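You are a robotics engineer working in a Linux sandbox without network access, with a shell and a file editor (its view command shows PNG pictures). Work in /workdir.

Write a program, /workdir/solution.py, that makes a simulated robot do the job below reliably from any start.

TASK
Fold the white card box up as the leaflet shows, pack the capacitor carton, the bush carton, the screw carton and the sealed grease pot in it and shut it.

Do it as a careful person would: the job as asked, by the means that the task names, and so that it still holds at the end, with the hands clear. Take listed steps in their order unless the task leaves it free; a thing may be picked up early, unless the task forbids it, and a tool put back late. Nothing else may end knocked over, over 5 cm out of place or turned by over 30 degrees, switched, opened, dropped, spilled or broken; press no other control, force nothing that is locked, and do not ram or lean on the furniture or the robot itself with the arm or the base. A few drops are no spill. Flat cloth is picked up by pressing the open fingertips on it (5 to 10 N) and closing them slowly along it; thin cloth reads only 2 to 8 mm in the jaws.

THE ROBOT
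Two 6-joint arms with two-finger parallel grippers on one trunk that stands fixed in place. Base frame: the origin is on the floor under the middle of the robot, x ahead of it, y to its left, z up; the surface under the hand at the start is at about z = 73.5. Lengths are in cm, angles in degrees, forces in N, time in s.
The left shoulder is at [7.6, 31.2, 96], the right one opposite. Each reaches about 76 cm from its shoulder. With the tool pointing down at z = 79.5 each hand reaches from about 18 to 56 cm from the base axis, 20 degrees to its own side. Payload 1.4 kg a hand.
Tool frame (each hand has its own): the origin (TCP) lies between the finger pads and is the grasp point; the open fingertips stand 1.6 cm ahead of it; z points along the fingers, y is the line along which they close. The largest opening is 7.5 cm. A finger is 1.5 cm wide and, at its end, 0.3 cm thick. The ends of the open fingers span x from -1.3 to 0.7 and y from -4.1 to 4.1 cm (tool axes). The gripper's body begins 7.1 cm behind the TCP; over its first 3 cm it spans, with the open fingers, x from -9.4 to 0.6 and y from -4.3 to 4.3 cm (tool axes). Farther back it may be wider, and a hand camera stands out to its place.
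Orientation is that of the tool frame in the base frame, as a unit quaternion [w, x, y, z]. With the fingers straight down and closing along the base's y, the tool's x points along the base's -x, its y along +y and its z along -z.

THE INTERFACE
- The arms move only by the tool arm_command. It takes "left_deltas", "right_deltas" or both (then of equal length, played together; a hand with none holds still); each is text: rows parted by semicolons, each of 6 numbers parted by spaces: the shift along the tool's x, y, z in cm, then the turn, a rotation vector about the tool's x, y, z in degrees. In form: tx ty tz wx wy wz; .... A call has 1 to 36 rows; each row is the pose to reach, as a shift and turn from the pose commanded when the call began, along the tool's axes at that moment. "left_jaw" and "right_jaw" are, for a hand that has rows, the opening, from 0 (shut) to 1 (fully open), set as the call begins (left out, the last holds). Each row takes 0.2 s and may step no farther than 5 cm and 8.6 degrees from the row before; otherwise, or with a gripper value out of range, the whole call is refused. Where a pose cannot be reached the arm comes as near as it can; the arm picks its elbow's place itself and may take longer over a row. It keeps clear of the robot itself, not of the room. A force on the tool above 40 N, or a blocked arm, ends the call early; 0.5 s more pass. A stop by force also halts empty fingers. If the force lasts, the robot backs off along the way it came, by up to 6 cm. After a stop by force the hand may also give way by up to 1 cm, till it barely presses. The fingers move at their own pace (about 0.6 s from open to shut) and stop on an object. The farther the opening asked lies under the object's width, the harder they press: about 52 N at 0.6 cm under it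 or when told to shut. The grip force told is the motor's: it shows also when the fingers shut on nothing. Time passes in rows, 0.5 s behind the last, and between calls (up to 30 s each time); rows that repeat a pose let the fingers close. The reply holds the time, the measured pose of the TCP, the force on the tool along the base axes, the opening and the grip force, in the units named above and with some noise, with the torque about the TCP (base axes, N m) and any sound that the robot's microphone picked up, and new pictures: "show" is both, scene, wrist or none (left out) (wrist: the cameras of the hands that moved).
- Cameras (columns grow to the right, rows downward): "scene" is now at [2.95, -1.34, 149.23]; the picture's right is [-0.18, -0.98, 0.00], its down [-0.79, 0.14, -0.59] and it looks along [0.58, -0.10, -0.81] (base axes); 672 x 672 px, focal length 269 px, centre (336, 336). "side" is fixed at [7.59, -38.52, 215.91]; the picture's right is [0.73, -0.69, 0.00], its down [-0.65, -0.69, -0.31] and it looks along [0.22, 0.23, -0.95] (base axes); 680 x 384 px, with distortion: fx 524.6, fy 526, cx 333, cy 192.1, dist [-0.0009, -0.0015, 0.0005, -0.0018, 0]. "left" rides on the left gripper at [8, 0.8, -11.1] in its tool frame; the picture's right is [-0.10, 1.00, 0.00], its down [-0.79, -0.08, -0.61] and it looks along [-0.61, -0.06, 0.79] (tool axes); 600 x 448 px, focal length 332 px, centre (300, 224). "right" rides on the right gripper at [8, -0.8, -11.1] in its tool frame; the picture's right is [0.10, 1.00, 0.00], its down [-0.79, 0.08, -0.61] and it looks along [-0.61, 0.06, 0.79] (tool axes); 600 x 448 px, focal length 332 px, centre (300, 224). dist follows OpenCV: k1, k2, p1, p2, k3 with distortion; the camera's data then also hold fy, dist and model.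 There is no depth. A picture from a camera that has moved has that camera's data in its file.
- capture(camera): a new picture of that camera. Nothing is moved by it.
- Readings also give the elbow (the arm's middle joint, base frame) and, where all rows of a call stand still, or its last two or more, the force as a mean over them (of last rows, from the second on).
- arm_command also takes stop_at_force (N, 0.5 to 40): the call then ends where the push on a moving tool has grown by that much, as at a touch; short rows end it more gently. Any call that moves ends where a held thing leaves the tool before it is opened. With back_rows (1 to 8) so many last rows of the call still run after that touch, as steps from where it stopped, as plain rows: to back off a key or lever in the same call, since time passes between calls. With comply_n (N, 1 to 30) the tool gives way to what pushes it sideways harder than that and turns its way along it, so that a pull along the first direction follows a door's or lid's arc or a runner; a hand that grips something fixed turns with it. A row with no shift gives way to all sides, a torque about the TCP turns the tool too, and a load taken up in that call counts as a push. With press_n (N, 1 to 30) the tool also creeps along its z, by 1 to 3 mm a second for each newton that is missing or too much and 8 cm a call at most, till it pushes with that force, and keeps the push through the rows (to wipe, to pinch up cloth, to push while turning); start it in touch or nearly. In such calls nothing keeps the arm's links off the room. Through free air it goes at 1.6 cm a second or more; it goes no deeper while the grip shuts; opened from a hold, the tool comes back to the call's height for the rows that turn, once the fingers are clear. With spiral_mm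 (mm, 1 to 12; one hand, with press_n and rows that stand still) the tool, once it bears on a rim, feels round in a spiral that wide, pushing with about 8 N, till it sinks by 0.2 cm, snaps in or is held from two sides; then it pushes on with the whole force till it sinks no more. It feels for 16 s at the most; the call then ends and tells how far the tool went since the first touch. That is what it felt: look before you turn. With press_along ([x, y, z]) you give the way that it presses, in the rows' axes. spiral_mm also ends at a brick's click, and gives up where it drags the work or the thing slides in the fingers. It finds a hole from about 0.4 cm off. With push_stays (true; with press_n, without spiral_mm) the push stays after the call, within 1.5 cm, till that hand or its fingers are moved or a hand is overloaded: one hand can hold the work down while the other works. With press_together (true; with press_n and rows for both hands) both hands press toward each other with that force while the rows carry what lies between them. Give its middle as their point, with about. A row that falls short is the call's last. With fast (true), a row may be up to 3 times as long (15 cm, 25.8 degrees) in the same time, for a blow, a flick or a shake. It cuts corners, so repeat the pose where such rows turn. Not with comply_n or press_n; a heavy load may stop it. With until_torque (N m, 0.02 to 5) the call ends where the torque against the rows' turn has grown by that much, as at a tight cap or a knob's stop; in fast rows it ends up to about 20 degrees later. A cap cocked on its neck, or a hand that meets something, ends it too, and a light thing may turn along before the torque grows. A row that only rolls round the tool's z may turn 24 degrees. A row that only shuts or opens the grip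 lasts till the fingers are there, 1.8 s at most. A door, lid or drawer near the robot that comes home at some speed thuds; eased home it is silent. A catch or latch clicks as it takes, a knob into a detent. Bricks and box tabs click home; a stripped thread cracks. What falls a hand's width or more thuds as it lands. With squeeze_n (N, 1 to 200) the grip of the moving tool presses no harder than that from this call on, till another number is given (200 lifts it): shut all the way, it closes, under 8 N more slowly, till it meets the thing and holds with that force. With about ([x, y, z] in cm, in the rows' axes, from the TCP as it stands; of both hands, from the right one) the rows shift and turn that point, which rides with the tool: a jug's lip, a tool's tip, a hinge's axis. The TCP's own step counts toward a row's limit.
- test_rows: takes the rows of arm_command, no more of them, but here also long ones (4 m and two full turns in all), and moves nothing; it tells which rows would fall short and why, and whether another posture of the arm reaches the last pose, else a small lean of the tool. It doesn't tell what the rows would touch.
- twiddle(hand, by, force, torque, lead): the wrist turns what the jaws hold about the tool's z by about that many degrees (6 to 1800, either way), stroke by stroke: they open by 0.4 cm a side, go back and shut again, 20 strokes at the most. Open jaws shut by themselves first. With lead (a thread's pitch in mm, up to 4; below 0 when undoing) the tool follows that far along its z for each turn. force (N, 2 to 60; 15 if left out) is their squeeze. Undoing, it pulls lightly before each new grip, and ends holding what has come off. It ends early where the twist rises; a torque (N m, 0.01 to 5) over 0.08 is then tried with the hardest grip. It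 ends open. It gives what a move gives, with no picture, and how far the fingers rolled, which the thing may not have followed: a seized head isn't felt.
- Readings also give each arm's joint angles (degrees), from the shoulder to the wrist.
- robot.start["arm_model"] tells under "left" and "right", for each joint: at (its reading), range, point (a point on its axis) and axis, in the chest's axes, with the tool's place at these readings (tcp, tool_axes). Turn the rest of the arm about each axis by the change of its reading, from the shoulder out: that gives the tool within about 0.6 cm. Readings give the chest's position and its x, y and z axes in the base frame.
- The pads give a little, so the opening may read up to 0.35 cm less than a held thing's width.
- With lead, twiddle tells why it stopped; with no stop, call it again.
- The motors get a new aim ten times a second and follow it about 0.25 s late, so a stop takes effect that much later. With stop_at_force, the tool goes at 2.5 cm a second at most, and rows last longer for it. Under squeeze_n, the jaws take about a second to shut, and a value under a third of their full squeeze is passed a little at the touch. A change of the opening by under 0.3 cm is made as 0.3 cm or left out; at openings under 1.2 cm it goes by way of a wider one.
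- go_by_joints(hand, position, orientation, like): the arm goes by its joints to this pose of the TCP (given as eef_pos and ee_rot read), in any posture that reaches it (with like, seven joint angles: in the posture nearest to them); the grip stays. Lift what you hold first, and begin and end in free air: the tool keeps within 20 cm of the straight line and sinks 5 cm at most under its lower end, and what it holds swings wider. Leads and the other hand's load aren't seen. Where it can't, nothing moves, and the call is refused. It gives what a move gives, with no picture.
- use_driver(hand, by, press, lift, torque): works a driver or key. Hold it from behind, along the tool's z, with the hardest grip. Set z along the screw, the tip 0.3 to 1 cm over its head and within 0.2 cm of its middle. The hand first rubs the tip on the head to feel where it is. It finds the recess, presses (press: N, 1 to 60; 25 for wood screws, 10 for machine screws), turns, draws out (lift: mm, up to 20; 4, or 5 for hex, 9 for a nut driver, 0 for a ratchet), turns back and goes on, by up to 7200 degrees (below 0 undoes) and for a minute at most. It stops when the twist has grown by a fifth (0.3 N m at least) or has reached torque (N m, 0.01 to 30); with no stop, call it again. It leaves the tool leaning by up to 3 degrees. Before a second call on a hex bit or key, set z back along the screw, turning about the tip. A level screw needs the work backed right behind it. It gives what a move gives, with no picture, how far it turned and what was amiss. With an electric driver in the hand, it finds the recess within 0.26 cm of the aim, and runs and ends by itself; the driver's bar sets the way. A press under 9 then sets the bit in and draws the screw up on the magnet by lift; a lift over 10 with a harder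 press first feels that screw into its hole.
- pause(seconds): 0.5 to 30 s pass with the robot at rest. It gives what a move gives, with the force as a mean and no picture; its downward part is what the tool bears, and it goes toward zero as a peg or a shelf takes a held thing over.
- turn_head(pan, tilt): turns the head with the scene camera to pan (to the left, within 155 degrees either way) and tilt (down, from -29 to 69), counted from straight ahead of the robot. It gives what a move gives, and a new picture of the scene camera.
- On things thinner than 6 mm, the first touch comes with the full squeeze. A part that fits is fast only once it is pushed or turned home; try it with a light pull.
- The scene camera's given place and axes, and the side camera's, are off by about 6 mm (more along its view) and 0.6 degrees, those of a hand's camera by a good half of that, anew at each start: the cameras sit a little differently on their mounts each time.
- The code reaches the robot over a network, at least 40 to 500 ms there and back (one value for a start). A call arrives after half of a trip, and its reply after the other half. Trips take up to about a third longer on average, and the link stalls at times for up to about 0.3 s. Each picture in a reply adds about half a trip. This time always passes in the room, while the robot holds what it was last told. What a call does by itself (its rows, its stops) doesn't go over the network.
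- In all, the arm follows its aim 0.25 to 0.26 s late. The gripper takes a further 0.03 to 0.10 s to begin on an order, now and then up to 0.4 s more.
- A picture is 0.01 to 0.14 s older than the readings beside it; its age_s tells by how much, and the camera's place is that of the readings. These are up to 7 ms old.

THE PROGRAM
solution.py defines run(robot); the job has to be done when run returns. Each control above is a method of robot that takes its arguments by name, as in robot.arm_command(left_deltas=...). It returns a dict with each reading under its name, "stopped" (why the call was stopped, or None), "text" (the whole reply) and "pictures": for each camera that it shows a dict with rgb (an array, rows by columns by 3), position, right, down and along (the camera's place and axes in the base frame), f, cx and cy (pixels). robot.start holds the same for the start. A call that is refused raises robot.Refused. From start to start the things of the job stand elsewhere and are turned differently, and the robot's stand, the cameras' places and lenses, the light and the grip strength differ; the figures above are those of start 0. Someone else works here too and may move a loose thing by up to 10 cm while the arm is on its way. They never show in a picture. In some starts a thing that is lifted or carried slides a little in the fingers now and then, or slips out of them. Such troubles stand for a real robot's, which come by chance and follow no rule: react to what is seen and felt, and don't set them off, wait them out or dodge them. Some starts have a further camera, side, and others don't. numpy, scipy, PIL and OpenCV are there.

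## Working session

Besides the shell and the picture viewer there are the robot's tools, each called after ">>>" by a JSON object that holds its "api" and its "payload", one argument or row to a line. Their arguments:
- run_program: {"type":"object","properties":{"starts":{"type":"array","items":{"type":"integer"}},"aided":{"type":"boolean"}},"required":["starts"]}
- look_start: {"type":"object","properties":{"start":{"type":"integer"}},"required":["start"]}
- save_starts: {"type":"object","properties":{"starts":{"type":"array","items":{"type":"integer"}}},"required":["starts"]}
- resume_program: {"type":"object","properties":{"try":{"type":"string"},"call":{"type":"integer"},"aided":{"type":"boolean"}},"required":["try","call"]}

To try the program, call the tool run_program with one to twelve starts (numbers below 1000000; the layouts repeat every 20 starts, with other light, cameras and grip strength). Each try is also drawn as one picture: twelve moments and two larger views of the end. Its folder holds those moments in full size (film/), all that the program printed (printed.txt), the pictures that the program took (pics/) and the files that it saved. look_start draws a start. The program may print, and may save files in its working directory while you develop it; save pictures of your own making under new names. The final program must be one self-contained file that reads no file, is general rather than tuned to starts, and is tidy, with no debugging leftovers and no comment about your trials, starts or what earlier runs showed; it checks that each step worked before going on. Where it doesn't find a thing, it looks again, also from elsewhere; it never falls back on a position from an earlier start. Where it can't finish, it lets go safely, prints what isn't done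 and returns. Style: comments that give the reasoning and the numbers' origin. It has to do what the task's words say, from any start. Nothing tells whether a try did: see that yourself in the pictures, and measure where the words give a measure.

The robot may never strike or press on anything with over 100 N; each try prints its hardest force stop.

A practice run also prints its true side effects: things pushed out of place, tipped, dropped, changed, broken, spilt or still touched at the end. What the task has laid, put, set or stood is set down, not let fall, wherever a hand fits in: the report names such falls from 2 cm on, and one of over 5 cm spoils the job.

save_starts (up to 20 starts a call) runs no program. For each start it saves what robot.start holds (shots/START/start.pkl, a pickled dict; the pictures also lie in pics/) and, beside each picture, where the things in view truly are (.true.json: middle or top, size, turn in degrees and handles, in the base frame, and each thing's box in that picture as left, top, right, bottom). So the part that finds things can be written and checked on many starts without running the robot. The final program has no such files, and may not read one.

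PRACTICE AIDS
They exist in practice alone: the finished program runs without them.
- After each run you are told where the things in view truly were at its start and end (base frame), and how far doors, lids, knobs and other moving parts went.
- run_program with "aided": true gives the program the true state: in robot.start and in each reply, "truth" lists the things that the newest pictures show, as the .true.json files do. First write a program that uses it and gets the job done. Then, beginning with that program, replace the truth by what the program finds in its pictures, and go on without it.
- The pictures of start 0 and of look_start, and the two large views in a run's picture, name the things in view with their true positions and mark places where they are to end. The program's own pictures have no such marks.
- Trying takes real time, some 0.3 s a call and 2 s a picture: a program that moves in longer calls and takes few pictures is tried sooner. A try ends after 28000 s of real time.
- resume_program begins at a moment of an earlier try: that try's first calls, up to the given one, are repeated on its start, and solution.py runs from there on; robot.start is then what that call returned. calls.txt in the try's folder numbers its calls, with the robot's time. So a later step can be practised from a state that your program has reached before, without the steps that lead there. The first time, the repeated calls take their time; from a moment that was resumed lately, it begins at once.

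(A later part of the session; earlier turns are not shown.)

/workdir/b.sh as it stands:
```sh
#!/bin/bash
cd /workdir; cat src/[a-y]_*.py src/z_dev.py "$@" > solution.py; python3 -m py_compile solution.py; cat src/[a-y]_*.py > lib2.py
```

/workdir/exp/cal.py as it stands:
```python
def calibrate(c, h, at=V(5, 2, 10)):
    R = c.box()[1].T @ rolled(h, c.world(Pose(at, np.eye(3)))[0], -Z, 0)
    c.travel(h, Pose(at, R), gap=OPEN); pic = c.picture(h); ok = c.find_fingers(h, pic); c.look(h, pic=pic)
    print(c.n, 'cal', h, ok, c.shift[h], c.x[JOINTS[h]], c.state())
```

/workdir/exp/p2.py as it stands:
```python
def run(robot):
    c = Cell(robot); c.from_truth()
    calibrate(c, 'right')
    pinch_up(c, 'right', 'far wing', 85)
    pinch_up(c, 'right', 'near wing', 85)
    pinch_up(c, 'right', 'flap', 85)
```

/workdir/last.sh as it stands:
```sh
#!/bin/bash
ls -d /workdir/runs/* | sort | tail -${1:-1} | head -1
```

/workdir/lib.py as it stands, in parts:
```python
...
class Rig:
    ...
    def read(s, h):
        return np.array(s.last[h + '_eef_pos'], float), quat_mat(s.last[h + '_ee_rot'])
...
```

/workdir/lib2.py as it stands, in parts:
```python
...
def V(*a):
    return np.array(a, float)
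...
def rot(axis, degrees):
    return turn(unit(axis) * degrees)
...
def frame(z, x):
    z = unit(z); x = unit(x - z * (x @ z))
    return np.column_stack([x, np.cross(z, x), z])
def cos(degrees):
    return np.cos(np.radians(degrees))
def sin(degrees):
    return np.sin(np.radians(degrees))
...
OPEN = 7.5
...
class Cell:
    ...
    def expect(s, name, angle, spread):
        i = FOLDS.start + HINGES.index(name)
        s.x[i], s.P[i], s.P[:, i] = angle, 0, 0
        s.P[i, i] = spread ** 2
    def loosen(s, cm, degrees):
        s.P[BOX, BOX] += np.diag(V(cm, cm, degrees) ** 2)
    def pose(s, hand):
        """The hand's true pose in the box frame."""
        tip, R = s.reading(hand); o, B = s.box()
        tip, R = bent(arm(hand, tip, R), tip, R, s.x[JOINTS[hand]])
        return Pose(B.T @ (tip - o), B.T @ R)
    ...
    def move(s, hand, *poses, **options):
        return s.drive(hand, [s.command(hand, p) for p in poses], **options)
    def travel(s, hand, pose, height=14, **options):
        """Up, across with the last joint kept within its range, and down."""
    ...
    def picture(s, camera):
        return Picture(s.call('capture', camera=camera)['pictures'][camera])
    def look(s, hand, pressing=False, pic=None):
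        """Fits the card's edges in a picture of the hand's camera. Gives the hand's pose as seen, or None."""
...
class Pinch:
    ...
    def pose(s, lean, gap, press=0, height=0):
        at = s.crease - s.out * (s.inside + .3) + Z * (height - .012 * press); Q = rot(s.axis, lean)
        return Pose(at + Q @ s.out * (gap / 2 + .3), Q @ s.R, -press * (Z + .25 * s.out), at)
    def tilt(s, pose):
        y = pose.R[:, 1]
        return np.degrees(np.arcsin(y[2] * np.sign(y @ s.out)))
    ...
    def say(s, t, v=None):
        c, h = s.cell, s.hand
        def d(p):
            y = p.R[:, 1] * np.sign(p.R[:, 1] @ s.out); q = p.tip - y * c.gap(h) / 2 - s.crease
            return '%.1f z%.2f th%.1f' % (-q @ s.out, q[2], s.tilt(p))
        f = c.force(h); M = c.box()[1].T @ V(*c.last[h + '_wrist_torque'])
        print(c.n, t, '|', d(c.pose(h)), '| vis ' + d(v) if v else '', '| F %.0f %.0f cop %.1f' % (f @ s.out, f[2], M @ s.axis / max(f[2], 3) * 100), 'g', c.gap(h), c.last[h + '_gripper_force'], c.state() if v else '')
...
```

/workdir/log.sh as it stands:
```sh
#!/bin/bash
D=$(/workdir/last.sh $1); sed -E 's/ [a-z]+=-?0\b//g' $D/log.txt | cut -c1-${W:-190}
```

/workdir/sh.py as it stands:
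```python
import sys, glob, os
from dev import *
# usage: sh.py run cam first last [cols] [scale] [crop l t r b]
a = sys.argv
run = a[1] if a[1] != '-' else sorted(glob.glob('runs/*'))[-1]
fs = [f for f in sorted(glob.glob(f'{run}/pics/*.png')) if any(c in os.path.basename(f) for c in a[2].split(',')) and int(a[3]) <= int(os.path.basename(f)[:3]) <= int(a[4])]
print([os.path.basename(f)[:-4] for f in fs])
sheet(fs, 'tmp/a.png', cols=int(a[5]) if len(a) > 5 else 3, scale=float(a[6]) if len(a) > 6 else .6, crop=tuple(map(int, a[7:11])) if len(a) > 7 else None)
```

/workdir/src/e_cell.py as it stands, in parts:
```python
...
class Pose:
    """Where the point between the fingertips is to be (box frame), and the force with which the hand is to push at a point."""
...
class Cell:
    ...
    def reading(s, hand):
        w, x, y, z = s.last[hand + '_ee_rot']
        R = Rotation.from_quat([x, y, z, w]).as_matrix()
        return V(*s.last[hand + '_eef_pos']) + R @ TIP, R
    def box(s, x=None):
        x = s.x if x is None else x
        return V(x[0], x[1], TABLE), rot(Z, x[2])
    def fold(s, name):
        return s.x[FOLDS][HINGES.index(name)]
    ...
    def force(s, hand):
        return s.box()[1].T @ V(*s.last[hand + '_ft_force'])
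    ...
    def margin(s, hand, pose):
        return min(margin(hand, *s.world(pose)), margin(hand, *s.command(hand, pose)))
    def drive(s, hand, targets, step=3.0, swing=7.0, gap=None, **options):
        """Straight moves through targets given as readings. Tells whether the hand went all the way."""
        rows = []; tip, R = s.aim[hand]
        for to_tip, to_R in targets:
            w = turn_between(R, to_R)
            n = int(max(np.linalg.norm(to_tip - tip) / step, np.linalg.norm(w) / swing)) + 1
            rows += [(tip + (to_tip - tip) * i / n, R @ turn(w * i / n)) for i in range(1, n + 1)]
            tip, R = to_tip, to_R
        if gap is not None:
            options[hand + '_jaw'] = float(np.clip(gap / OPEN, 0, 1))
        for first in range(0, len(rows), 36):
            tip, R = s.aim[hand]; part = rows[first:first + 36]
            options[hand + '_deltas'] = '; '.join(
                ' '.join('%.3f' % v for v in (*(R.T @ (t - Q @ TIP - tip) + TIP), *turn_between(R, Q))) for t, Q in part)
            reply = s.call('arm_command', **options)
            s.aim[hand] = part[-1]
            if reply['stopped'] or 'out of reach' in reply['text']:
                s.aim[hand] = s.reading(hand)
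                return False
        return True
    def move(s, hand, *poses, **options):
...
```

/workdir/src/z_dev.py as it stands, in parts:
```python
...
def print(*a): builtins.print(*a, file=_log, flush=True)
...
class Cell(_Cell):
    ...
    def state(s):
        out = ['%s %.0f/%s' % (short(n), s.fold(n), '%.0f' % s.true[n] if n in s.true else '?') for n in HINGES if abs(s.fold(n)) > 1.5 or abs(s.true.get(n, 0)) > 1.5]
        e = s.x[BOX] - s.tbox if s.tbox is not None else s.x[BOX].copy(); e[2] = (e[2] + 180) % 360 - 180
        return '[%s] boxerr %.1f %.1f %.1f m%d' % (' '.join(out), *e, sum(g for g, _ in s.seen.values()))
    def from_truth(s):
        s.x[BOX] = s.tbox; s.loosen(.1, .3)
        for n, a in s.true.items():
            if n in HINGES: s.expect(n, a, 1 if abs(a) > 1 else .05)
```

>>> {"api": "run_program", "payload": {
  "starts": [5],
  "aided": true
}}

```text
start 5: the program ran to its end; ended at 85 s after 50 calls; force stops 2, the hardest at 46 N; side effects: kitbox lid is still touched; kitbox right dust is still touched; picture: runs/026_start5/film.png
truly, at the start (base frame, cm): white card box middle [41.6, -18.5, 73.6], turned -171.0 degrees; capacitor carton middle [58.9, 30.7, 75.8], turned -7.0 degrees; white card box inside top [41.6, -18.7, 73.8], turned -171.0 degrees; bush carton middle [65.2, 24.0, 75.7], turned -7.0 degrees; screw carton middle [57.6, 19.8, 75.6], turned -7.0 degrees; sealed grease pot middle [64.0, 14.0, 75.7], turned -7.0 degrees; white card box right front ear middle [28.1, -9.2, 73.6], turned to -0.0 degrees (shut 90.0, open 0.0); white card box front wall middle [39.8, -7.3, 73.6], turned to -0.0 degrees (shut 90.0, open 0.0); white card box wall top middle [39.3, -4.4, 73.6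], turned to -0.0 degrees (shut 90.0, open 0.0); white card box inner wall middle [38.9, -1.5, 73.6], turned to -0.0 degrees (shut 90.0, open 0.0); white card box right side middle [29.9, -20.4, 73.6], turned to 0.0 degrees (shut 90.0, open 0.0); white card box left front ear middle [51.4, -5.6, 73.6], turned to -0.0 degrees (shut 90.0, open 0.0); white card box left side middle [53.2, -16.7, 73.6], turned to 0.0 degrees (shut 90.0, open 0.0); white card box right back ear middle [31.7, -31.5, 73.6], turned to 0.0 degrees (shut 90.0, open 0.0); white card box back wall middle [43.3, -29.7, 73.6], turned to -0.0 degrees (shut 90.0, open 0.0); white card box left back ear middle [55.0, -27.8, 73.6], turned to 0.0 degrees (shut 90.0, open 0.0)
truly, at the end (base frame, cm): white card box middle [40.6, -18.3, 73.7], turned -174.0 degrees; capacitor carton middle [58.9, 30.7, 75.8], turned -7.0 degrees; white card box inside top [40.6, -18.4, 73.8], turned -174.0 degrees; bush carton middle [65.2, 24.0, 75.7], turned -7.0 degrees; screw carton middle [57.6, 19.8, 75.6], turned -7.0 degrees; sealed grease pot middle [64.0, 14.0, 75.7], turned -7.0 degrees; white card box right lid wing middle [32.3, -41.7, 73.7], turned to 1.2 degrees (shut 90.0, open 0.0); white card box lid middle [42.9, -40.3, 73.6], turned to 0.0 degrees (shut 90.0, open 0.0); white card box right back ear middle [30.0, -30.7, 73.7], turned to 0.0 degrees (shut 90.0, open 0.0); white card box lid flap middle [44.0, -50.6, 73.7], turned to 0.3 degrees (shut 90.0, open 0.0); white card box back wall middle [41.8, -29.5, 73.7], turned to -0.0 degrees (shut 90.0, open 0.0); white card box left lid wing middle [53.2, -39.5, 74.9], turned to 38.4 degrees (shut 90.0, open 0.0); white card box right side middle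 [28.9, -19.5, 73.7], turned to 0.0 degrees (shut 90.0, open 0.0); white card box left back ear middle [53.5, -28.2, 73.7], turned to 0.0 degrees (shut 90.0, open 0.0); white card box left side middle [52.4, -17.0, 73.7], turned to 0.0 degrees (shut 90.0, open 0.0); white card box right front ear middle [27.7, -8.3, 73.7], turned to 0.0 degrees (shut 90.0, open 0.0)
truly, parts that move: white card box right front ear turns from 90 (shut) to 0 (open) degrees: -0 at the start, -0 to -0 on the way, 0 at the end; white card box front wall turns from 90 (shut) to 0 (open) degrees: -0 at the start, -0 to -0 on the way, -0 at the end; white card box wall top turns from 90 (shut) to 0 (open) degrees: -0 at the start, -0 to -0 on the way, -0 at the end; white card box inner wall turns from 90 (shut) to 0 (open) degrees: -0 at the start, -0 to -0 on the way, -0 at the end; white card box right side turns from 90 (shut) to 0 (open) degrees: 0 at the start, 0 to 0 on the way, 0 at the end; white card box left front ear turns from 90 (shut) to 0 (open) degrees: -0 at the start, -0 to -0 on the way, -0 at the end; white card box left side turns from 90 (shut) to 0 (open) degrees: 0 at the start, 0 to 0 on the way, 0 at the end; white card box right back ear turns from 90 (shut) to 0 (open) degrees: 0 at the start, 0 to 0 on the way, 0 at the end
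```

```bash
cd /workdir; W=200 ./log.sh
```

```text
2 cal right True [ 0.11  0.36 -0.25] [-0.6  -0.78  0.55 -0.45 -0.46  1.47] [] boxerr 0.1 0.0 0.0 m185
far wing (20.0, -1, 10)
   ! 3  ['right hand out of reach, approached as far as the arm can: row 22 (row 22: joint 4 at its end (1 is at the shoulder); short by 0.4 cm and 3.0 degrees)']
4 hover | 2.4 z14.36 th-7.2 | vis 2.3 z14.26 th-6.9 | F -4 0 cop -0.4 g 7.49 0.1 [] boxerr 0.2 -0.1 -0.1 m175
6 down a=2.1 | 2.9 z-0.46 th-0.5  | F 4 27 cop -3.0 g 7.45 0.2 
7 level -2.3 | 2.9 z-0.46 th-0.5 | vis 2.1 z0.11 th1.1 | F 4 27 cop -3.0 g 7.45 0.2 [] boxerr 0.3 -0.2 -0.1 m78
8 shut | 2.9 z-0.41 th-2.3  | F 0 28 cop -1.8 g 6.52 22.6 
9 low | 2.8 z-0.42 th-3.6  | F -0 27 cop 0.4 g 6.55 13.2 
10 lean | 3.2 z-0.95 th29.9  | F -2 28 cop -1.4 g 4.79 0.1 
12 free | 2.1 z5.93 th0.7 | vis 2.1 z5.82 th0.8 | F -10 0 cop 1.9 g 7.49 0.0 [fw 5/5] boxerr 0.3 -0.2 0.1 m95
14 down a=2.1 | 3.0 z-0.42 th-0.8  | F 6 28 cop -3.1 g 7.45 0.0 
15 shut | 3.1 z-0.54 th-0.4  | F 1 28 cop -2.2 g 6.8 12.6 
16 lean | 3.4 z-0.92 th31.5  | F -5 29 cop -1.3 g 4.54 0.0 
18 free | 2.2 z5.88 th0.5 | vis 2.2 z5.82 th0.6 | F -12 1 cop 3.0 g 7.49 0.0 [fw 6/5] boxerr 0.4 -0.1 0.2 m93
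20 down a=2.1 | 3.0 z-0.41 th-0.6  | F 6 28 cop -3.1 g 7.45 0.0 
21 shut | 3.1 z-0.56 th-0.3  | F 1 27 cop -2.2 g 6.77 11.6 
22 lean | 3.4 z-0.94 th31.5  | F -4 30 cop -1.3 g 4.82 0.1 
24 free | 2.1 z5.83 th0.4 | vis 2.1 z5.76 th0.4 | F -12 -0 cop 2.6 g 7.49 0.1 [fw 6/5] boxerr 0.3 -0.1 0.2 m97
26 down a=2.1 | 3.0 z-0.42 th-0.8  | F 1 28 cop -2.8 g 7.45 0.1 
27 shut | 3.0 z-0.48 th-0.3  | F 1 27 cop -2.1 g 6.66 15.4 
28 lean | 3.1 z-0.85 th32.1  | F -4 28 cop -1.2 g 4.46 0.0 
30 free | 2.2 z5.87 th0.5 | vis 2.2 z5.83 th0.5 | F -10 -0 cop 1.7 g 7.49 0.0 [fw 9/9] boxerr 0.4 -0.1 0.3 m94
32 down a=2.2 | 3.1 z-0.43 th-1.0  | F 1 28 cop -2.7 g 7.45 0.1 
33 shut | 2.9 z-0.42 th-0.1  | F 5 29 cop -2.5 g 6.59 14.7 
34 lean | 2.4 z-0.59 th34.7  | F 6 14 cop -3.2 g 5.0 3.7 
36 free | 1.6 z5.88 th0.4 | vis 1.5 z5.86 th0.4 | F -10 -0 cop 2.8 g 7.49 0.0 [fw 26/26] boxerr 0.3 -0.1 0.2 m97
38 down a=2.6 | 3.5 z-0.46 th-0.7  | F 2 27 cop -2.7 g 7.45 0.1 
39 shut | 3.3 z-0.49 th0.2  | F 6 29 cop -2.2 g 6.62 11.4 
40 lean | 3.2 z-0.77 th33.3  | F -1 24 cop -0.4 g 4.79 4.8 
41 over | 2.5 z-0.57 th37.4  | F 7 22 cop -0.1 g 3.31 14.8 
43 free | 1.7 z5.87 th0.3 | vis 1.8 z5.87 th0.3 | F -9 0 cop 0.5 g 7.49 0.0 [fw 57/38] boxerr 1.3 -0.1 0.1 m49
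near wing (np.float64(14.731308894685014), 1, 25)
45 hover | 3.0 z7.94 th-0.6 | vis 3.2 z8.04 th-1.0 | F 2 1 cop 2.2 g 7.49 0.1 [fw 53/38] boxerr 0.7 -0.1 -0.7 m100
47 down a=2.1 | 1.7 z-0.41 th1.6  | F 7 35 cop -4.5 g 7.42 0.1 
48 level -1.7 | 1.7 z-0.41 th1.6 | vis 2.2 z0.22 th0.5 | F 7 35 cop -4.5 g 7.42 0.1 [fw 52/38] boxerr 0.7 -0.0 -0.6 m80
   ! 49 stopped in row 4 (right hand): the force on the tool passed its limit at 42 N (the reading []
49 shut | 1.7 z0.02 th0.5  | F 3 20 cop -3.1 g 6.48 6.4 
   ! 50 stopped in row 1 (right hand): the force on the tool passed its limit at 46 N (the reading []
```

```bash
cd /workdir; cat > exp/p3.py <<'EOF'
def slow(c, name, N, inside, F=16):
    h = 'right'; s = Pinch(c, h, name); s.inside = inside; move = lambda *p, **o: c.move(h, *p, **o)
    c.travel(h, s.pose(0, OPEN, 0, 7), gap=OPEN, height=8); c.move(h, s.pose(0, OPEN, 0, 7)); c.loosen(.3, 1); c.look(h)
    move(s.pose(0, OPEN, 0, 1.5)); move(s.pose(1, OPEN, 5), s.pose(1, OPEN, F), step=.6)
    c.loosen(.1, .3); seen = c.look(h, pressing=True); level = 1 - s.tilt(seen) - 2.2; s.say('level %.1f' % level, seen)
    gap = s.inside + s.length
    move(*[s.pose(level + 1.5, gap, F)] * 4, gap=gap - 2, squeeze_n=N); s.say('shut')
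    for d in (0, 6, 12, 18, 24, 30):
        move(s.pose(level + d, min(c.gap(h), gap), F)); c.expect(name, c.true[name] + 8 * (d > 0), 6); c.loosen(.1, .3); s.say('d%d' % d, c.look(h, True))
        if c.gap(h) < gap - 1.8: break
    move(*[s.pose(d, g, 8) for g in np.linspace(c.gap(h), OPEN, 4)], s.pose(d / 2, OPEN, 0, 2), s.pose(0, OPEN, 0, 6), gap=OPEN); c.picture(h); c.from_truth()
def run(robot):
    c = Cell(robot); c.from_truth(); c.allow = 3
    calibrate(c, 'right')
    slow(c, 'far wing', 10, 2.1)
    slow(c, 'far', 16, .8, 20)
EOF
./b.sh exp/cal.py exp/p3.py
```

```text
(no output)
```

>>> {"api": "run_program", "payload": {
  "starts": [5],
  "aided": true
}}

```text
start 5: the program ran to its end; ended at 38 s after 30 calls; force stops 0; side effects: none; picture: runs/027_start5/film.png
truly, at the start (base frame, cm): white card box middle [41.6, -18.5, 73.6], turned -171.0 degrees; capacitor carton middle [58.9, 30.7, 75.8], turned -7.0 degrees; white card box inside top [41.6, -18.7, 73.8], turned -171.0 degrees; bush carton middle [65.2, 24.0, 75.7], turned -7.0 degrees; screw carton middle [57.6, 19.8, 75.6], turned -7.0 degrees; sealed grease pot middle [64.0, 14.0, 75.7], turned -7.0 degrees; white card box right front ear middle [28.1, -9.2, 73.6], turned to -0.0 degrees (shut 90.0, open 0.0); white card box front wall middle [39.8, -7.3, 73.6], turned to -0.0 degrees (shut 90.0, open 0.0); white card box wall top middle [39.3, -4.4, 73.6], turned to -0.0 degrees (shut 90.0, open 0.0); white card box inner wall middle [38.9, -1.5, 73.6], turned to -0.0 degrees (shut 90.0, open 0.0); white card box right side middle [29.9, -20.4, 73.6], turned to 0.0 degrees (shut 90.0, open 0.0); white card box left front ear middle [51.4, -5.6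, 73.6], turned to -0.0 degrees (shut 90.0, open 0.0); white card box left side middle [53.2, -16.7, 73.6], turned to 0.0 degrees (shut 90.0, open 0.0); white card box right back ear middle [31.7, -31.5, 73.6], turned to 0.0 degrees (shut 90.0, open 0.0); white card box back wall middle [43.3, -29.7, 73.6], turned to -0.0 degrees (shut 90.0, open 0.0); white card box left back ear middle [55.0, -27.8, 73.6], turned to 0.0 degrees (shut 90.0, open 0.0)
truly, at the end (base frame, cm): white card box middle [41.7, -18.5, 73.7], turned -171.0 degrees; capacitor carton middle [58.9, 30.7, 75.8], turned -7.0 degrees; white card box inside top [41.7, -18.6, 73.8], turned -171.0 degrees; bush carton middle [65.2, 24.0, 75.7], turned -7.0 degrees; screw carton middle [57.6, 19.8, 75.6], turned -7.0 degrees; sealed grease pot middle [64.0, 14.0, 75.7], turned -7.0 degrees; white card box left side middle [53.4, -16.6, 73.7], turned to -0.0 degrees (shut 90.0, open 0.0); white card box left back ear middle [55.1, -27.8, 73.7], turned to 0.1 degrees (shut 90.0, open 0.0); white card box left front ear middle [51.6, -5.5, 73.7], turned to 0.1 degrees (shut 90.0, open 0.0); white card box back wall middle [43.5, -29.7, 73.7], turned to -0.0 degrees (shut 90.0, open 0.0); white card box front wall middle [40.0, -7.3, 73.7], turned to 0.0 degrees (shut 90.0, open 0.0); white card box wall top middle [39.5, -4.3, 73.7], turned to -0.0 degrees (shut 90.0, open 0.0); white card box inner wall middle [39.0, -1.4, 73.7], turned to -0.0 degrees (shut 90.0, open 0.0); card box leaflet middle [77.3, -17.5, 86.8], turned -85.0 degrees; white card box left lid wing middle [55.8, -39.0, 73.8], turned to 4.0 degrees (shut 90.0, open 0.0); white card box right side middle [30.0, -20.3, 73.7], turned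 to 0.0 degrees (shut 90.0, open 0.0)
truly, parts that move: white card box right front ear turns from 90 (shut) to 0 (open) degrees: -0 at the start, -0 to -0 on the way, -0 at the end; white card box front wall turns from 90 (shut) to 0 (open) degrees: -0 at the start, -0 to -0 on the way, 0 at the end; white card box wall top turns from 90 (shut) to 0 (open) degrees: -0 at the start, -0 to -0 on the way, -0 at the end; white card box inner wall turns from 90 (shut) to 0 (open) degrees: -0 at the start, -0 to -0 on the way, -0 at the end; white card box right side turns from 90 (shut) to 0 (open) degrees: 0 at the start, 0 to 0 on the way, 0 at the end; white card box left front ear turns from 90 (shut) to 0 (open) degrees: -0 at the start, -0 to 0.1 on the way, 0.1 at the end; white card box left side turns from 90 (shut) to 0 (open) degrees: 0 at the start, 0 to 0 on the way, -0 at the end; white card box right back ear turns from 90 (shut) to 0 (open) degrees: 0 at the start, 0 to 0 on the way, -0 at the end
```

```bash
cd /workdir; W=200 ./log.sh; python3 sh.py - right 9 99 6 2.2 160 140 260 230
```

```text
2 cal right True [ 0.12  0.34 -0.24] [-0.53 -0.76  0.53 -0.44 -0.45  1.56] [] boxerr 0.1 0.0 0.0 m183
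far wing (20.0, -1, 10)
8 level -1.9 | 2.8 z-0.19 th-0.3 | vis 2.4 z0.20 th0.7 | F 1 24 cop -2.7 g 7.49 0.0 [] boxerr 0.2 -0.2 -0.1 m79
9 shut | 2.7 z-0.22 th-1.6  | F 6 24 cop -2.7 g 6.62 13.8 
11 d0 | 2.6 z-0.19 th-2.5 | vis 2.2 z0.19 th-1.5 | F -0 23 cop -0.4 g 6.59 13.6 [] boxerr 0.2 -0.2 -0.1 m83
13 d6 | 2.7 z-0.20 th2.6 | vis 2.2 z0.23 th3.7 | F 4 22 cop -3.3 g 6.59 11.0 [fw 9/8] boxerr 0.3 -0.2 -0.2 m77
15 d12 | 2.8 z-0.22 th8.7 | vis 2.2 z0.27 th9.9 | F 5 24 cop -3.6 g 6.52 7.4 [fw 18/17] boxerr 0.3 -0.2 -0.2 m78
17 d18 | 2.7 z-0.21 th13.4 | vis 2.2 z0.18 th14.5 | F -1 23 cop -1.4 g 4.72 0.1 [fw 5/4] boxerr 0.3 -0.1 -0.1 m75
far (20.0, 1, 10)
   ! 20  ['right hand out of reach, approached as far as the arm can: row 6 (row 6: joint 4 at its end (1 is at the shoulder); short by 0.2 cm and 3.0 degrees)']
25 level -1.1 | 1.9 z-0.26 th-1.2 | vis 1.5 z0.30 th-0.1 | F 4 28 cop -3.1 g 7.45 0.1 [fw 4/4] boxerr 0.0 0.1 -0.0 m134
26 shut | 1.1 z-0.31 th-1.2  | F 2 28 cop 0.4 g 5.0 5.7 
28 d0 | 0.9 z-0.43 th-1.5 | vis 0.2 z0.18 th-0.1 | F 4 27 cop -0.1 g 4.18 4.5 [fw 4/4] boxerr 0.1 0.1 -0.1 m96
['009_right', '013_right', '015_right', '017_right', '019_right', '022_right', '026_right', '029_right', '033_right', '035_right']
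```

View /workdir/tmp/a.png

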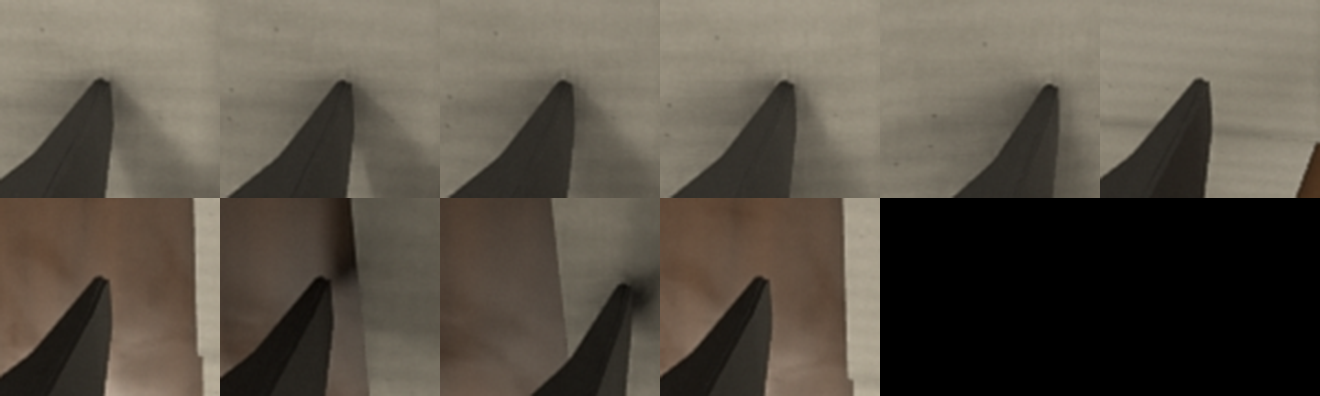

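```bash
cd /workdir
cat > src/g_pinch.py <<'EOF'
# crease point, direction in which the panel lies, panel length
CREASES = {'far': (V(-9.15, 0, T), -X, 5.35), 'near': (V(9.15, 0, T), X, 5.35),
           'far wing': (V(-8.75, 23.5, T), -X, 4.5), 'near wing': (V(8.75, 23.5, T), X, 4.5),
           'flap': (V(0, 30.35, T), Y, 4.45), 'inner': (V(0, -13.97, T), -Y, 5.86)}
LEAN, PRESS = 36, 22
def spring_back(peak):
    return max(0, .6 * (peak - 15))
class Pinch:
    def __init__(s, cell, hand, name):
        s.cell, s.hand, s.name = cell, hand, name
        s.crease, s.out, s.length = CREASES[name]
        s.axis = np.cross(s.out, Z)
        s.inside, s.sink = 2, 0
        options = []
        for side in (1, -1):
            for slant in range(-20, 31, 5):
                s.R = frame(-Z - side * np.tan(np.radians(slant)) * s.axis, side * s.axis)
                room = min(cell.margin(hand, s.pose(lean, gap, PRESS)) for lean, gap in ((0, OPEN), (LEAN, 6), (LEAN, 2)))
                options.append((min(room, 20) - .3 * abs(slant - 10), side, slant, s.R))
        best = max(options, key=lambda o: o[0]); s.R = best[3]
        print(name, best[:3])
    def pose(s, lean, gap, press=0, height=0):
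        at = s.crease - s.out * (s.inside + .3) + Z * (height - s.sink * press / PRESS); Q = rot(s.axis, lean)
        return Pose(at + Q @ s.out * (gap / 2 + .3), Q @ s.R, -press * (Z + .25 * s.out), at)
    def tilt(s, pose):
        y = pose.R[:, 1]
        return np.degrees(np.arcsin(y[2] * np.sign(y @ s.out)))
    def move(s, *poses, **options):
        return s.cell.move(s.hand, *poses, **options)
    def share(s):
        """0 with all of the load on the inner finger, 1 with all on the outer one"""
        c, h = s.cell, s.hand
        torque = c.box()[1].T @ V(*c.last[h + '_wrist_torque']) @ s.axis
        return .5 + 100 * torque / max(c.force(h)[2], 8) / c.gap(h)
    def press(s, lean, gap):
        s.sink = 0
        s.move(*[s.pose(lean, gap, 0, 1.5)] * 2, gap=gap)
        s.move(s.pose(lean, gap, 5), s.pose(lean, gap, PRESS), step=.6)
        for _ in range(4):
            error = 27 - s.cell.force(s.hand)[2]
            if abs(error) < 3:
                break
            s.sink += np.clip(error * .03, -.4, .4)
            s.move(s.pose(lean, gap, PRESS))
        s.say('down a=%.1f sink %.2f' % (s.inside, s.sink))
    def release(s, lean):
        gaps = np.linspace(s.cell.gap(s.hand), OPEN, 4)
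        s.move(*[s.pose(lean, g, 8) for g in gaps], s.pose(lean / 2, OPEN, 0, 2), s.pose(0, OPEN, 0, 6), gap=OPEN)
    def first_stroke(s, squeeze):
        c, h = s.cell, s.hand
        s.inside = 1.0; gap = min(s.inside + s.length + .7, OPEN); level = 0
        s.press(level, gap)
        for _ in range(8):
            if s.share() > .35:
                break
            level -= .9
            s.move(s.pose(level, gap, PRESS))
        s.say('level %.1f' % level)
        s.inside -= .4; gap -= .7
        s.move(*[s.pose(level, gap, PRESS)] * 4, gap=gap - 1.3, squeeze_n=squeeze); s.say('shut')
        gap = c.gap(h)
        s.move(s.pose(level + LEAN / 2, gap - .1, PRESS), s.pose(level + LEAN + 2, gap - .4, PRESS), swing=5); s.say('lean')
        s.release(LEAN)
        return LEAN
    def path(s, angle, rise):
        """lean and gap with the panel at that angle and its edge so far up the outer finger"""
        def solve(radius, rise):
            d = V(s.inside + radius * cos(angle) + T / 2 * sin(angle), radius * sin(angle) - T / 2 * (1 + cos(angle)))
            reach = np.linalg.norm(d)
            return np.degrees(np.arctan2(d[1], d[0]) - np.arcsin(min(1, rise / reach))), np.sqrt(max(reach ** 2 - rise ** 2, 0))
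        return solve(s.length, rise) if angle < 90 + LEAN else solve(s.length - rise, 0)
    def stroke(s, goal):
        c, h, L = s.cell, s.hand, s.length
        start = c.fold(s.name)
        s.inside = min(OPEN - .8 - L * cos(start), L + .5)
        rise = min(L * sin(start) - T, L - s.inside * sin(LEAN))
        end = start
        while end < goal and s.path(end + 2, rise)[0] < LEAN + 1.5 and (end < 120 or s.inside > L - .6):
            end += 2
        lean, gap = s.path(start, rise)
        s.press(0, OPEN)
        s.move(*[s.pose(lean, gap, PRESS)] * 3, gap=gap - .5, squeeze_n=15); s.say('shut rise %.1f' % rise)
        angles = np.linspace(start, end, int((end - start) / 25) + 2)
        for a, b in zip(angles, angles[1:]):
            way = [s.path(t, rise) for t in np.linspace(a, b, 4)[1:]]
            lean, gap = way[-1]
            s.move(*[s.pose(l, g, PRESS) for l, g in way], gap=gap - .5, squeeze_n=15 if b < 110 else 25); s.say('to %d: %.0f %.1f' % (b, lean, gap))
        s.release(lean)
        return end
    def say(s, t, v=None):
        c, h = s.cell, s.hand
        def d(p):
            y = p.R[:, 1] * np.sign(p.R[:, 1] @ s.out); q = p.tip - y * c.gap(h) / 2 - s.crease
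            return '%.1f z%.1f th%.0f' % (-q @ s.out, q[2], s.tilt(p))
        f = c.force(h)
        if v: print(c.n, t, c.state())
        else: print(c.n, t, '|', d(c.pose(h)), '| F %.0f %.0f sh %.1f' % (f @ s.out, f[2], s.share()), 'g', c.gap(h), round(c.last[h + '_gripper_force']))
def pinch_up(cell, hand, name, enough, goal=174):
    pinch = Pinch(cell, hand, name)
    cell.travel(hand, pinch.pose(0, OPEN, 0, 7), height=9, gap=OPEN)
    cell.loosen(.3, 1); pinch.say('hover', cell.look(hand))
    for _ in range(6):
        angle = cell.fold(name)
        if angle >= enough:
            return
        peak = pinch.first_stroke(20) if angle < 7 else pinch.stroke(goal)
        cell.expect(name, max(angle, spring_back(peak)), 10); cell.loosen(.5, 1.5)
        pinch.say('free', cell.look(hand))
EOF
python3 - <<'EOF'
p='/workdir/src/e_cell.py'; s=open(p).read()
s=s.replace("""            if reply['stopped'] or 'out of reach' in reply['text']:
                s.aim[hand] = s.reading(hand)
                return False
""","""            if reply['stopped'] or 'out of reach' in reply['text']:
                s.aim[hand] = s.reading(hand)
                return False
""")
open(p,'w').write(s)
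EOF
./b.sh exp/cal.py exp/p2.py
```

```text
(no output)
```

>>> {"api": "run_program", "payload": {
  "starts": [5],
  "aided": true
}}

```text
start 5: the program ran to its end; ended at 166 s after 113 calls; force stops 1, the hardest at 40 N; side effects: none; picture: runs/028_start5/film.png
truly, at the start (base frame, cm): white card box middle [41.6, -18.5, 73.6], turned -171.0 degrees; capacitor carton middle [58.9, 30.7, 75.8], turned -7.0 degrees; white card box inside top [41.6, -18.7, 73.8], turned -171.0 degrees; bush carton middle [65.2, 24.0, 75.7], turned -7.0 degrees; screw carton middle [57.6, 19.8, 75.6], turned -7.0 degrees; sealed grease pot middle [64.0, 14.0, 75.7], turned -7.0 degrees; white card box right front ear middle [28.1, -9.2, 73.6], turned to -0.0 degrees (shut 90.0, open 0.0); white card box front wall middle [39.8, -7.3, 73.6], turned to -0.0 degrees (shut 90.0, open 0.0); white card box wall top middle [39.3, -4.4, 73.6], turned to -0.0 degrees (shut 90.0, open 0.0); white card box inner wall middle [38.9, -1.5, 73.6], turned to -0.0 degrees (shut 90.0, open 0.0); white card box right side middle [29.9, -20.4, 73.6], turned to 0.0 degrees (shut 90.0, open 0.0); white card box left front ear middle [51.4, -5.6, 73.6], turned to -0.0 degrees (shut 90.0, open 0.0); white card box left side middle [53.2, -16.7, 73.6], turned to 0.0 degrees (shut 90.0, open 0.0); white card box right back ear middle [31.7, -31.5, 73.6], turned to 0.0 degrees (shut 90.0, open 0.0); white card box back wall middle [43.3, -29.7, 73.6], turned to -0.0 degrees (shut 90.0, open 0.0); white card box left back ear middle [55.0, -27.8, 73.6], turned to 0.0 degrees (shut 90.0, open 0.0)
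truly, at the end (base frame, cm): white card box middle [43.0, -21.4, 73.7], turned -167.0 degrees; capacitor carton middle [58.9, 30.7, 75.8], turned -7.0 degrees; white card box inside top [43.1, -21.6, 73.8], turned -167.0 degrees; bush carton middle [65.2, 24.0, 75.7], turned -7.0 degrees; screw carton middle [57.6, 19.8, 75.6], turned -7.0 degrees; sealed grease pot middle [64.0, 14.0, 75.7], turned -7.0 degrees; white card box lid flap middle [49.6, -50.8, 75.9], turned to 94.1 degrees (shut 90.0, open 0.0); white card box lid middle [47.9, -43.0, 73.6], turned to 0.0 degrees (shut 90.0, open 0.0); white card box left lid wing middle [56.4, -41.4, 75.7], turned to 90.6 degrees (shut 90.0, open 0.0); white card box right lid wing middle [39.0, -45.3, 75.7], turned to 78.7 degrees (shut 90.0, open 0.0); white card box back wall middle [45.5, -32.4, 73.6], turned to 0.0 degrees (shut 90.0, open 0.0); white card box left back ear middle [57.0, -29.8, 73.7], turned to 0.0 degrees (shut 90.0, open 0.0); white card box right back ear middle [34.0, -34.9, 73.7], turned to 0.0 degrees (shut 90.0, open 0.0); white card box left side middle [54.6, -18.8, 73.7], turned to 0.0 degrees (shut 90.0, open 0.0); white card box right side middle [31.5, -24.0, 73.7], turned to 0.0 degrees (shut 90.0, open 0.0); white card box front wall middle [40.6, -10.3, 73.7], turned to -0.0 degrees (shut 90.0, open 0.0)
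truly, parts that move: white card box right front ear turns from 90 (shut) to 0 (open) degrees: -0 at the start, -0 to -0 on the way, 0 at the end; white card box front wall turns from 90 (shut) to 0 (open) degrees: -0 at the start, -0 to -0 on the way, -0 at the end; white card box wall top turns from 90 (shut) to 0 (open) degrees: -0 at the start, -0 to -0 on the way, -0 at the end; white card box inner wall turns from 90 (shut) to 0 (open) degrees: -0 at the start, -0 to -0 on the way, -0 at the end; white card box right side turns from 90 (shut) to 0 (open) degrees: 0 at the start, 0 to 0 on the way, 0 at the end; white card box left front ear turns from 90 (shut) to 0 (open) degrees: -0 at the start, -0 to -0 on the way, -0 at the end; white card box left side turns from 90 (shut) to 0 (open) degrees: 0 at the start, 0 to 0 on the way, 0 at the end; white card box right back ear turns from 90 (shut) to 0 (open) degrees: 0 at the start, 0 to 0 on the way, 0 at the end
```

```bash
cd /workdir; W=150 ./log.sh
```

```text
2 cal right True [ 0.12  0.34 -0.24] [-0.53 -0.76  0.53 -0.44 -0.45  1.56] [] boxerr 0.1 0.0 0.0 m183
far wing (20.0, -1, 10)
4 hover [] boxerr 0.2 -0.1 -0.1 m98
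6 down a=1.0 sink 0.00 | 1.8 z-0.4 th-2 | F 6 27 sh 0.1 g 6.16 0
9 level -2.7 | 1.7 z-0.3 th-4 | F -3 27 sh 1.2 g 6.16 0
10 shut | 1.1 z-0.3 th-4 | F 0 27 sh 0.6 g 5.4 16
11 lean | 0.8 z-0.5 th35 | F 6 20 sh 0.2 g 4.32 6
13 free [fw 15/16] boxerr 0.2 -0.1 -0.3 m90
15 down a=2.4 sink 0.00 | 3.2 z-0.3 th-2 | F 2 26 sh 0.1 g 7.45 0
16 shut rise 0.9 | 3.3 z-0.3 th-2 | F 2 26 sh 0.2 g 6.88 16
17 to 34: 12 6.5 | 3.6 z-0.6 th10 | F 4 27 sh 0.2 g 6.59 9
18 to 52: 24 6.1 | 3.4 z-0.7 th22 | F 3 25 sh 0.3 g 5.83 8
19 to 71: 37 5.6 | 2.9 z-0.6 th36 | F 2 22 sh 0.2 g 5.08 0
21 free [fw 33/33] boxerr 0.3 -0.0 0.5 m95
23 down a=2.9 sink 0.00 | 3.8 z-0.3 th-1 | F 7 27 sh 0.1 g 7.45 0
24 shut rise 2.2 | 3.8 z-0.4 th-2 | F 6 27 sh 0.1 g 6.3 1
25 to 56: 13 6.2 | 4.1 z-0.6 th10 | F 4 27 sh 0.1 g 5.72 0
26 to 79: 26 5.3 | 4.3 z-0.8 th22 | F -1 26 sh 0.4 g 4.72 0
27 to 103: 37 4.2 | 4.2 z-0.9 th34 | F -1 26 sh 0.2 g 3.64 0
29 free [fw 54/54] boxerr 0.3 -0.1 0.4 m97
31 down a=4.1 sink 0.00 | 4.9 z-0.3 th-2 | F 7 27 sh 0.1 g 7.45 0
32 shut rise 2.1 | 5.2 z-0.5 th8 | F 4 26 sh 0.1 g 6.77 0
33 to 78: 21 6.3 | 5.4 z-0.7 th18 | F 3 26 sh 0.1 g 5.76 0
34 to 102: 30 5.0 | 5.3 z-0.8 th27 | F -2 25 sh 0.5 g 4.32 0
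35 to 126: 34 3.3 | 5.1 z-0.8 th32 | F -0 25 sh 0.6 g 2.7 0
36 to 150: 30 2.4 | 4.9 z-0.6 th29 | F -2 23 sh 1.4 g 1.8 0
37 to 174: 8 1.7 | 5.3 z-0.6 th6 | F -3 26 sh 2.3 g 1.66 25
39 free [fw 96/91] boxerr 0.3 -0.0 0.4 m61
near wing (np.float64(13.918984058059664), 1, 30)
41 hover [fw 92/91] boxerr 0.5 -0.0 -0.1 m112
43 down a=1.0 sink 0.00 | 0.7 z-0.3 th1 | F 8 27 sh -0.2 g 6.23 0
46 level -2.7 | 0.6 z-0.3 th-1 | F 2 29 sh 0.4 g 6.23 0
47 shut | 0.1 z-0.3 th-2 | F 6 29 sh -0.0 g 5.33 16
48 lean | 0.2 z0.1 th36 | F 7 19 sh 0.2 g 4.46 4
50 free [nw 17/17 fw 92/91] boxerr 0.4 0.1 -0.0 m105
52 down a=2.4 sink 0.00 | 2.1 z-0.2 th1 | F 5 29 sh -0.0 g 7.42 0
53 shut rise 1.0 | 2.0 z-0.3 th1 | F 7 28 sh -0.1 g 6.59 13
54 to 35: 12 6.5 | 2.1 z-0.0 th12 | F 6 28 sh -0.0 g 6.23 12
55 to 54: 24 6.1 | 2.2 z0.1 th24 | F 6 25 sh -0.0 g 5.76 4
56 to 73: 36 5.5 | 1.9 z0.1 th37 | F 8 21 sh 0.1 g 5.04 0
58 free [nw 33/32 fw 92/91] boxerr 0.4 -0.0 -0.7 m121
60 down a=2.9 sink 0.00 | 2.4 z-0.3 th1 | F 6 28 sh -0.1 g 7.45 0
61 shut rise 2.1 | 2.5 z-0.2 th1 | F 6 27 sh -0.1 g 6.52 4
62 to 55: 13 6.2 | 2.7 z0.0 th13 | F 5 26 sh -0.2 g 5.8 0
63 to 79: 26 5.3 | 2.8 z0.1 th25 | F 6 24 sh -0.1 g 4.86 0
64 to 102: 37 4.2 | 2.8 z0.1 th37 | F -1 21 sh 0.3 g 3.49 0
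66 free [nw 52/51 fw 91/91] boxerr 0.4 -0.1 -0.5 m120
68 down a=3.9 sink 0.00 | 3.5 z-0.3 th1 | F 7 26 sh -0.2 g 7.42 0
69 shut rise 2.2 | 3.7 z-0.1 th9 | F 5 27 sh -0.1 g 6.66 0
70 to 76: 20 6.2 | 3.8 z0.0 th20 | F 1 25 sh 0.0 g 5.54 0
71 to 101: 29 4.9 | 3.7 z0.1 th29 | F 6 24 sh 0.0 g 4.21 0
72 to 125: 34 3.1 | 3.7 z0.1 th34 | F -2 20 sh 0.4 g 2.52 0
73 to 150: 29 2.3 | 3.5 z0.2 th30 | F -3 21 sh 0.9 g 1.76 0
   ! 74 stopped in row 3 (right hand): the force on the tool passed its limit at 40 N (the reading []
74 to 175: 6 1.6 | 1.9 z0.8 th13 | F 0 3 sh 1.8 g 1.12 0
76 free [nw 101/79 fw 91/91] boxerr -0.0 -0.3 -2.1 m40
flap (20.0, 1, 10)
78 hover [nw 94/79 fw 91/91] boxerr 0.3 0.1 -0.3 m118
80 down a=1.0 sink 0.00 | 1.7 z-0.3 th-2 | F 4 27 sh -0.0 g 6.23 0
82 level -1.8 | 1.6 z-0.3 th-3 | F 2 28 sh 0.6 g 6.23 0
83 shut | 1.2 z-0.3 th-3 | F 1 28 sh 0.4 g 5.51 16
84 lean | 0.6 z-0.3 th36 | F 3 20 sh 0.4 g 4.36 5
86 free [flap 18/18 nw 94/79 fw 91/91] boxerr 0.4 0.2 -0.0 m114
88 down a=2.5 sink 0.00 | 3.1 z-0.3 th-2 | F 3 27 sh 0.0 g 7.42 0
89 shut rise 1.1 | 3.2 z-0.3 th-2 | F 4 27 sh 0.1 g 7.02 14
90 to 36: 12 6.5 | 3.2 z-0.4 th11 | F 5 27 sh 0.1 g 6.62 10
91 to 56: 25 6.0 | 3.0 z-0.3 th23 | F 1 25 sh 0.2 g 5.8 7
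92 to 75: 37 5.4 | 2.5 z-0.3 th37 | F 5 20 sh 0.2 g 4.9 0
94 free [flap 35/36 nw 94/79 fw 91/91] boxerr 0.4 0.1 -0.1 m122
96 down a=3.1 sink 0.00 | 3.6 z-0.3 th-2 | F 7 28 sh -0.0 g 7.45 0
97 shut rise 2.3 | 3.7 z-0.3 th-2 | F 6 28 sh -0.0 g 6.44 0
98 to 54: 10 6.3 | 3.7 z-0.3 th8 | F 6 28 sh -0.1 g 5.9 0
99 to 73: 20 5.6 | 3.7 z-0.4 th18 | F 3 27 sh -0.0 g 5.26 0
100 to 92: 29 4.7 | 3.7 z-0.4 th27 | F 1 27 sh 0.0 g 4.18 0
101 to 111: 37 3.7 | 3.6 z-0.4 th36 | F -1 26 sh 0.0 g 3.24 0
103 free [flap 57/58 nw 94/79 fw 91/91] boxerr 0.5 0.3 -0.1 m122
105 down a=4.3 sink 0.00 | 4.9 z-0.3 th-2 | F 4 24 sh 0.0 g 7.42 0
106 shut rise 1.9 | 5.0 z-0.3 th11 | F 3 27 sh 0.1 g 7.06 0
107 to 81: 23 6.4 | 5.0 z-0.3 th21 | F 3 27 sh -0.0 g 5.98 0
108 to 104: 31 5.0 | 5.0 z-0.4 th29 | F 0 27 sh 0.0 g 4.61 0
109 to 128: 34 3.4 | 4.8 z-0.4 th33 | F 1 25 sh 0.1 g 2.84 0
110 to 151: 29 2.4 | 4.5 z-0.3 th29 | F 1 21 sh 1.0 g 1.91 0
111 to 175: 6 1.8 | 4.7 z-0.3 th5 | F -2 27 sh 1.6 g 1.3 1
113 free [flap 96/94 nw 94/79 fw 91/91] boxerr -0.4 3.8 -0.3 m49
```

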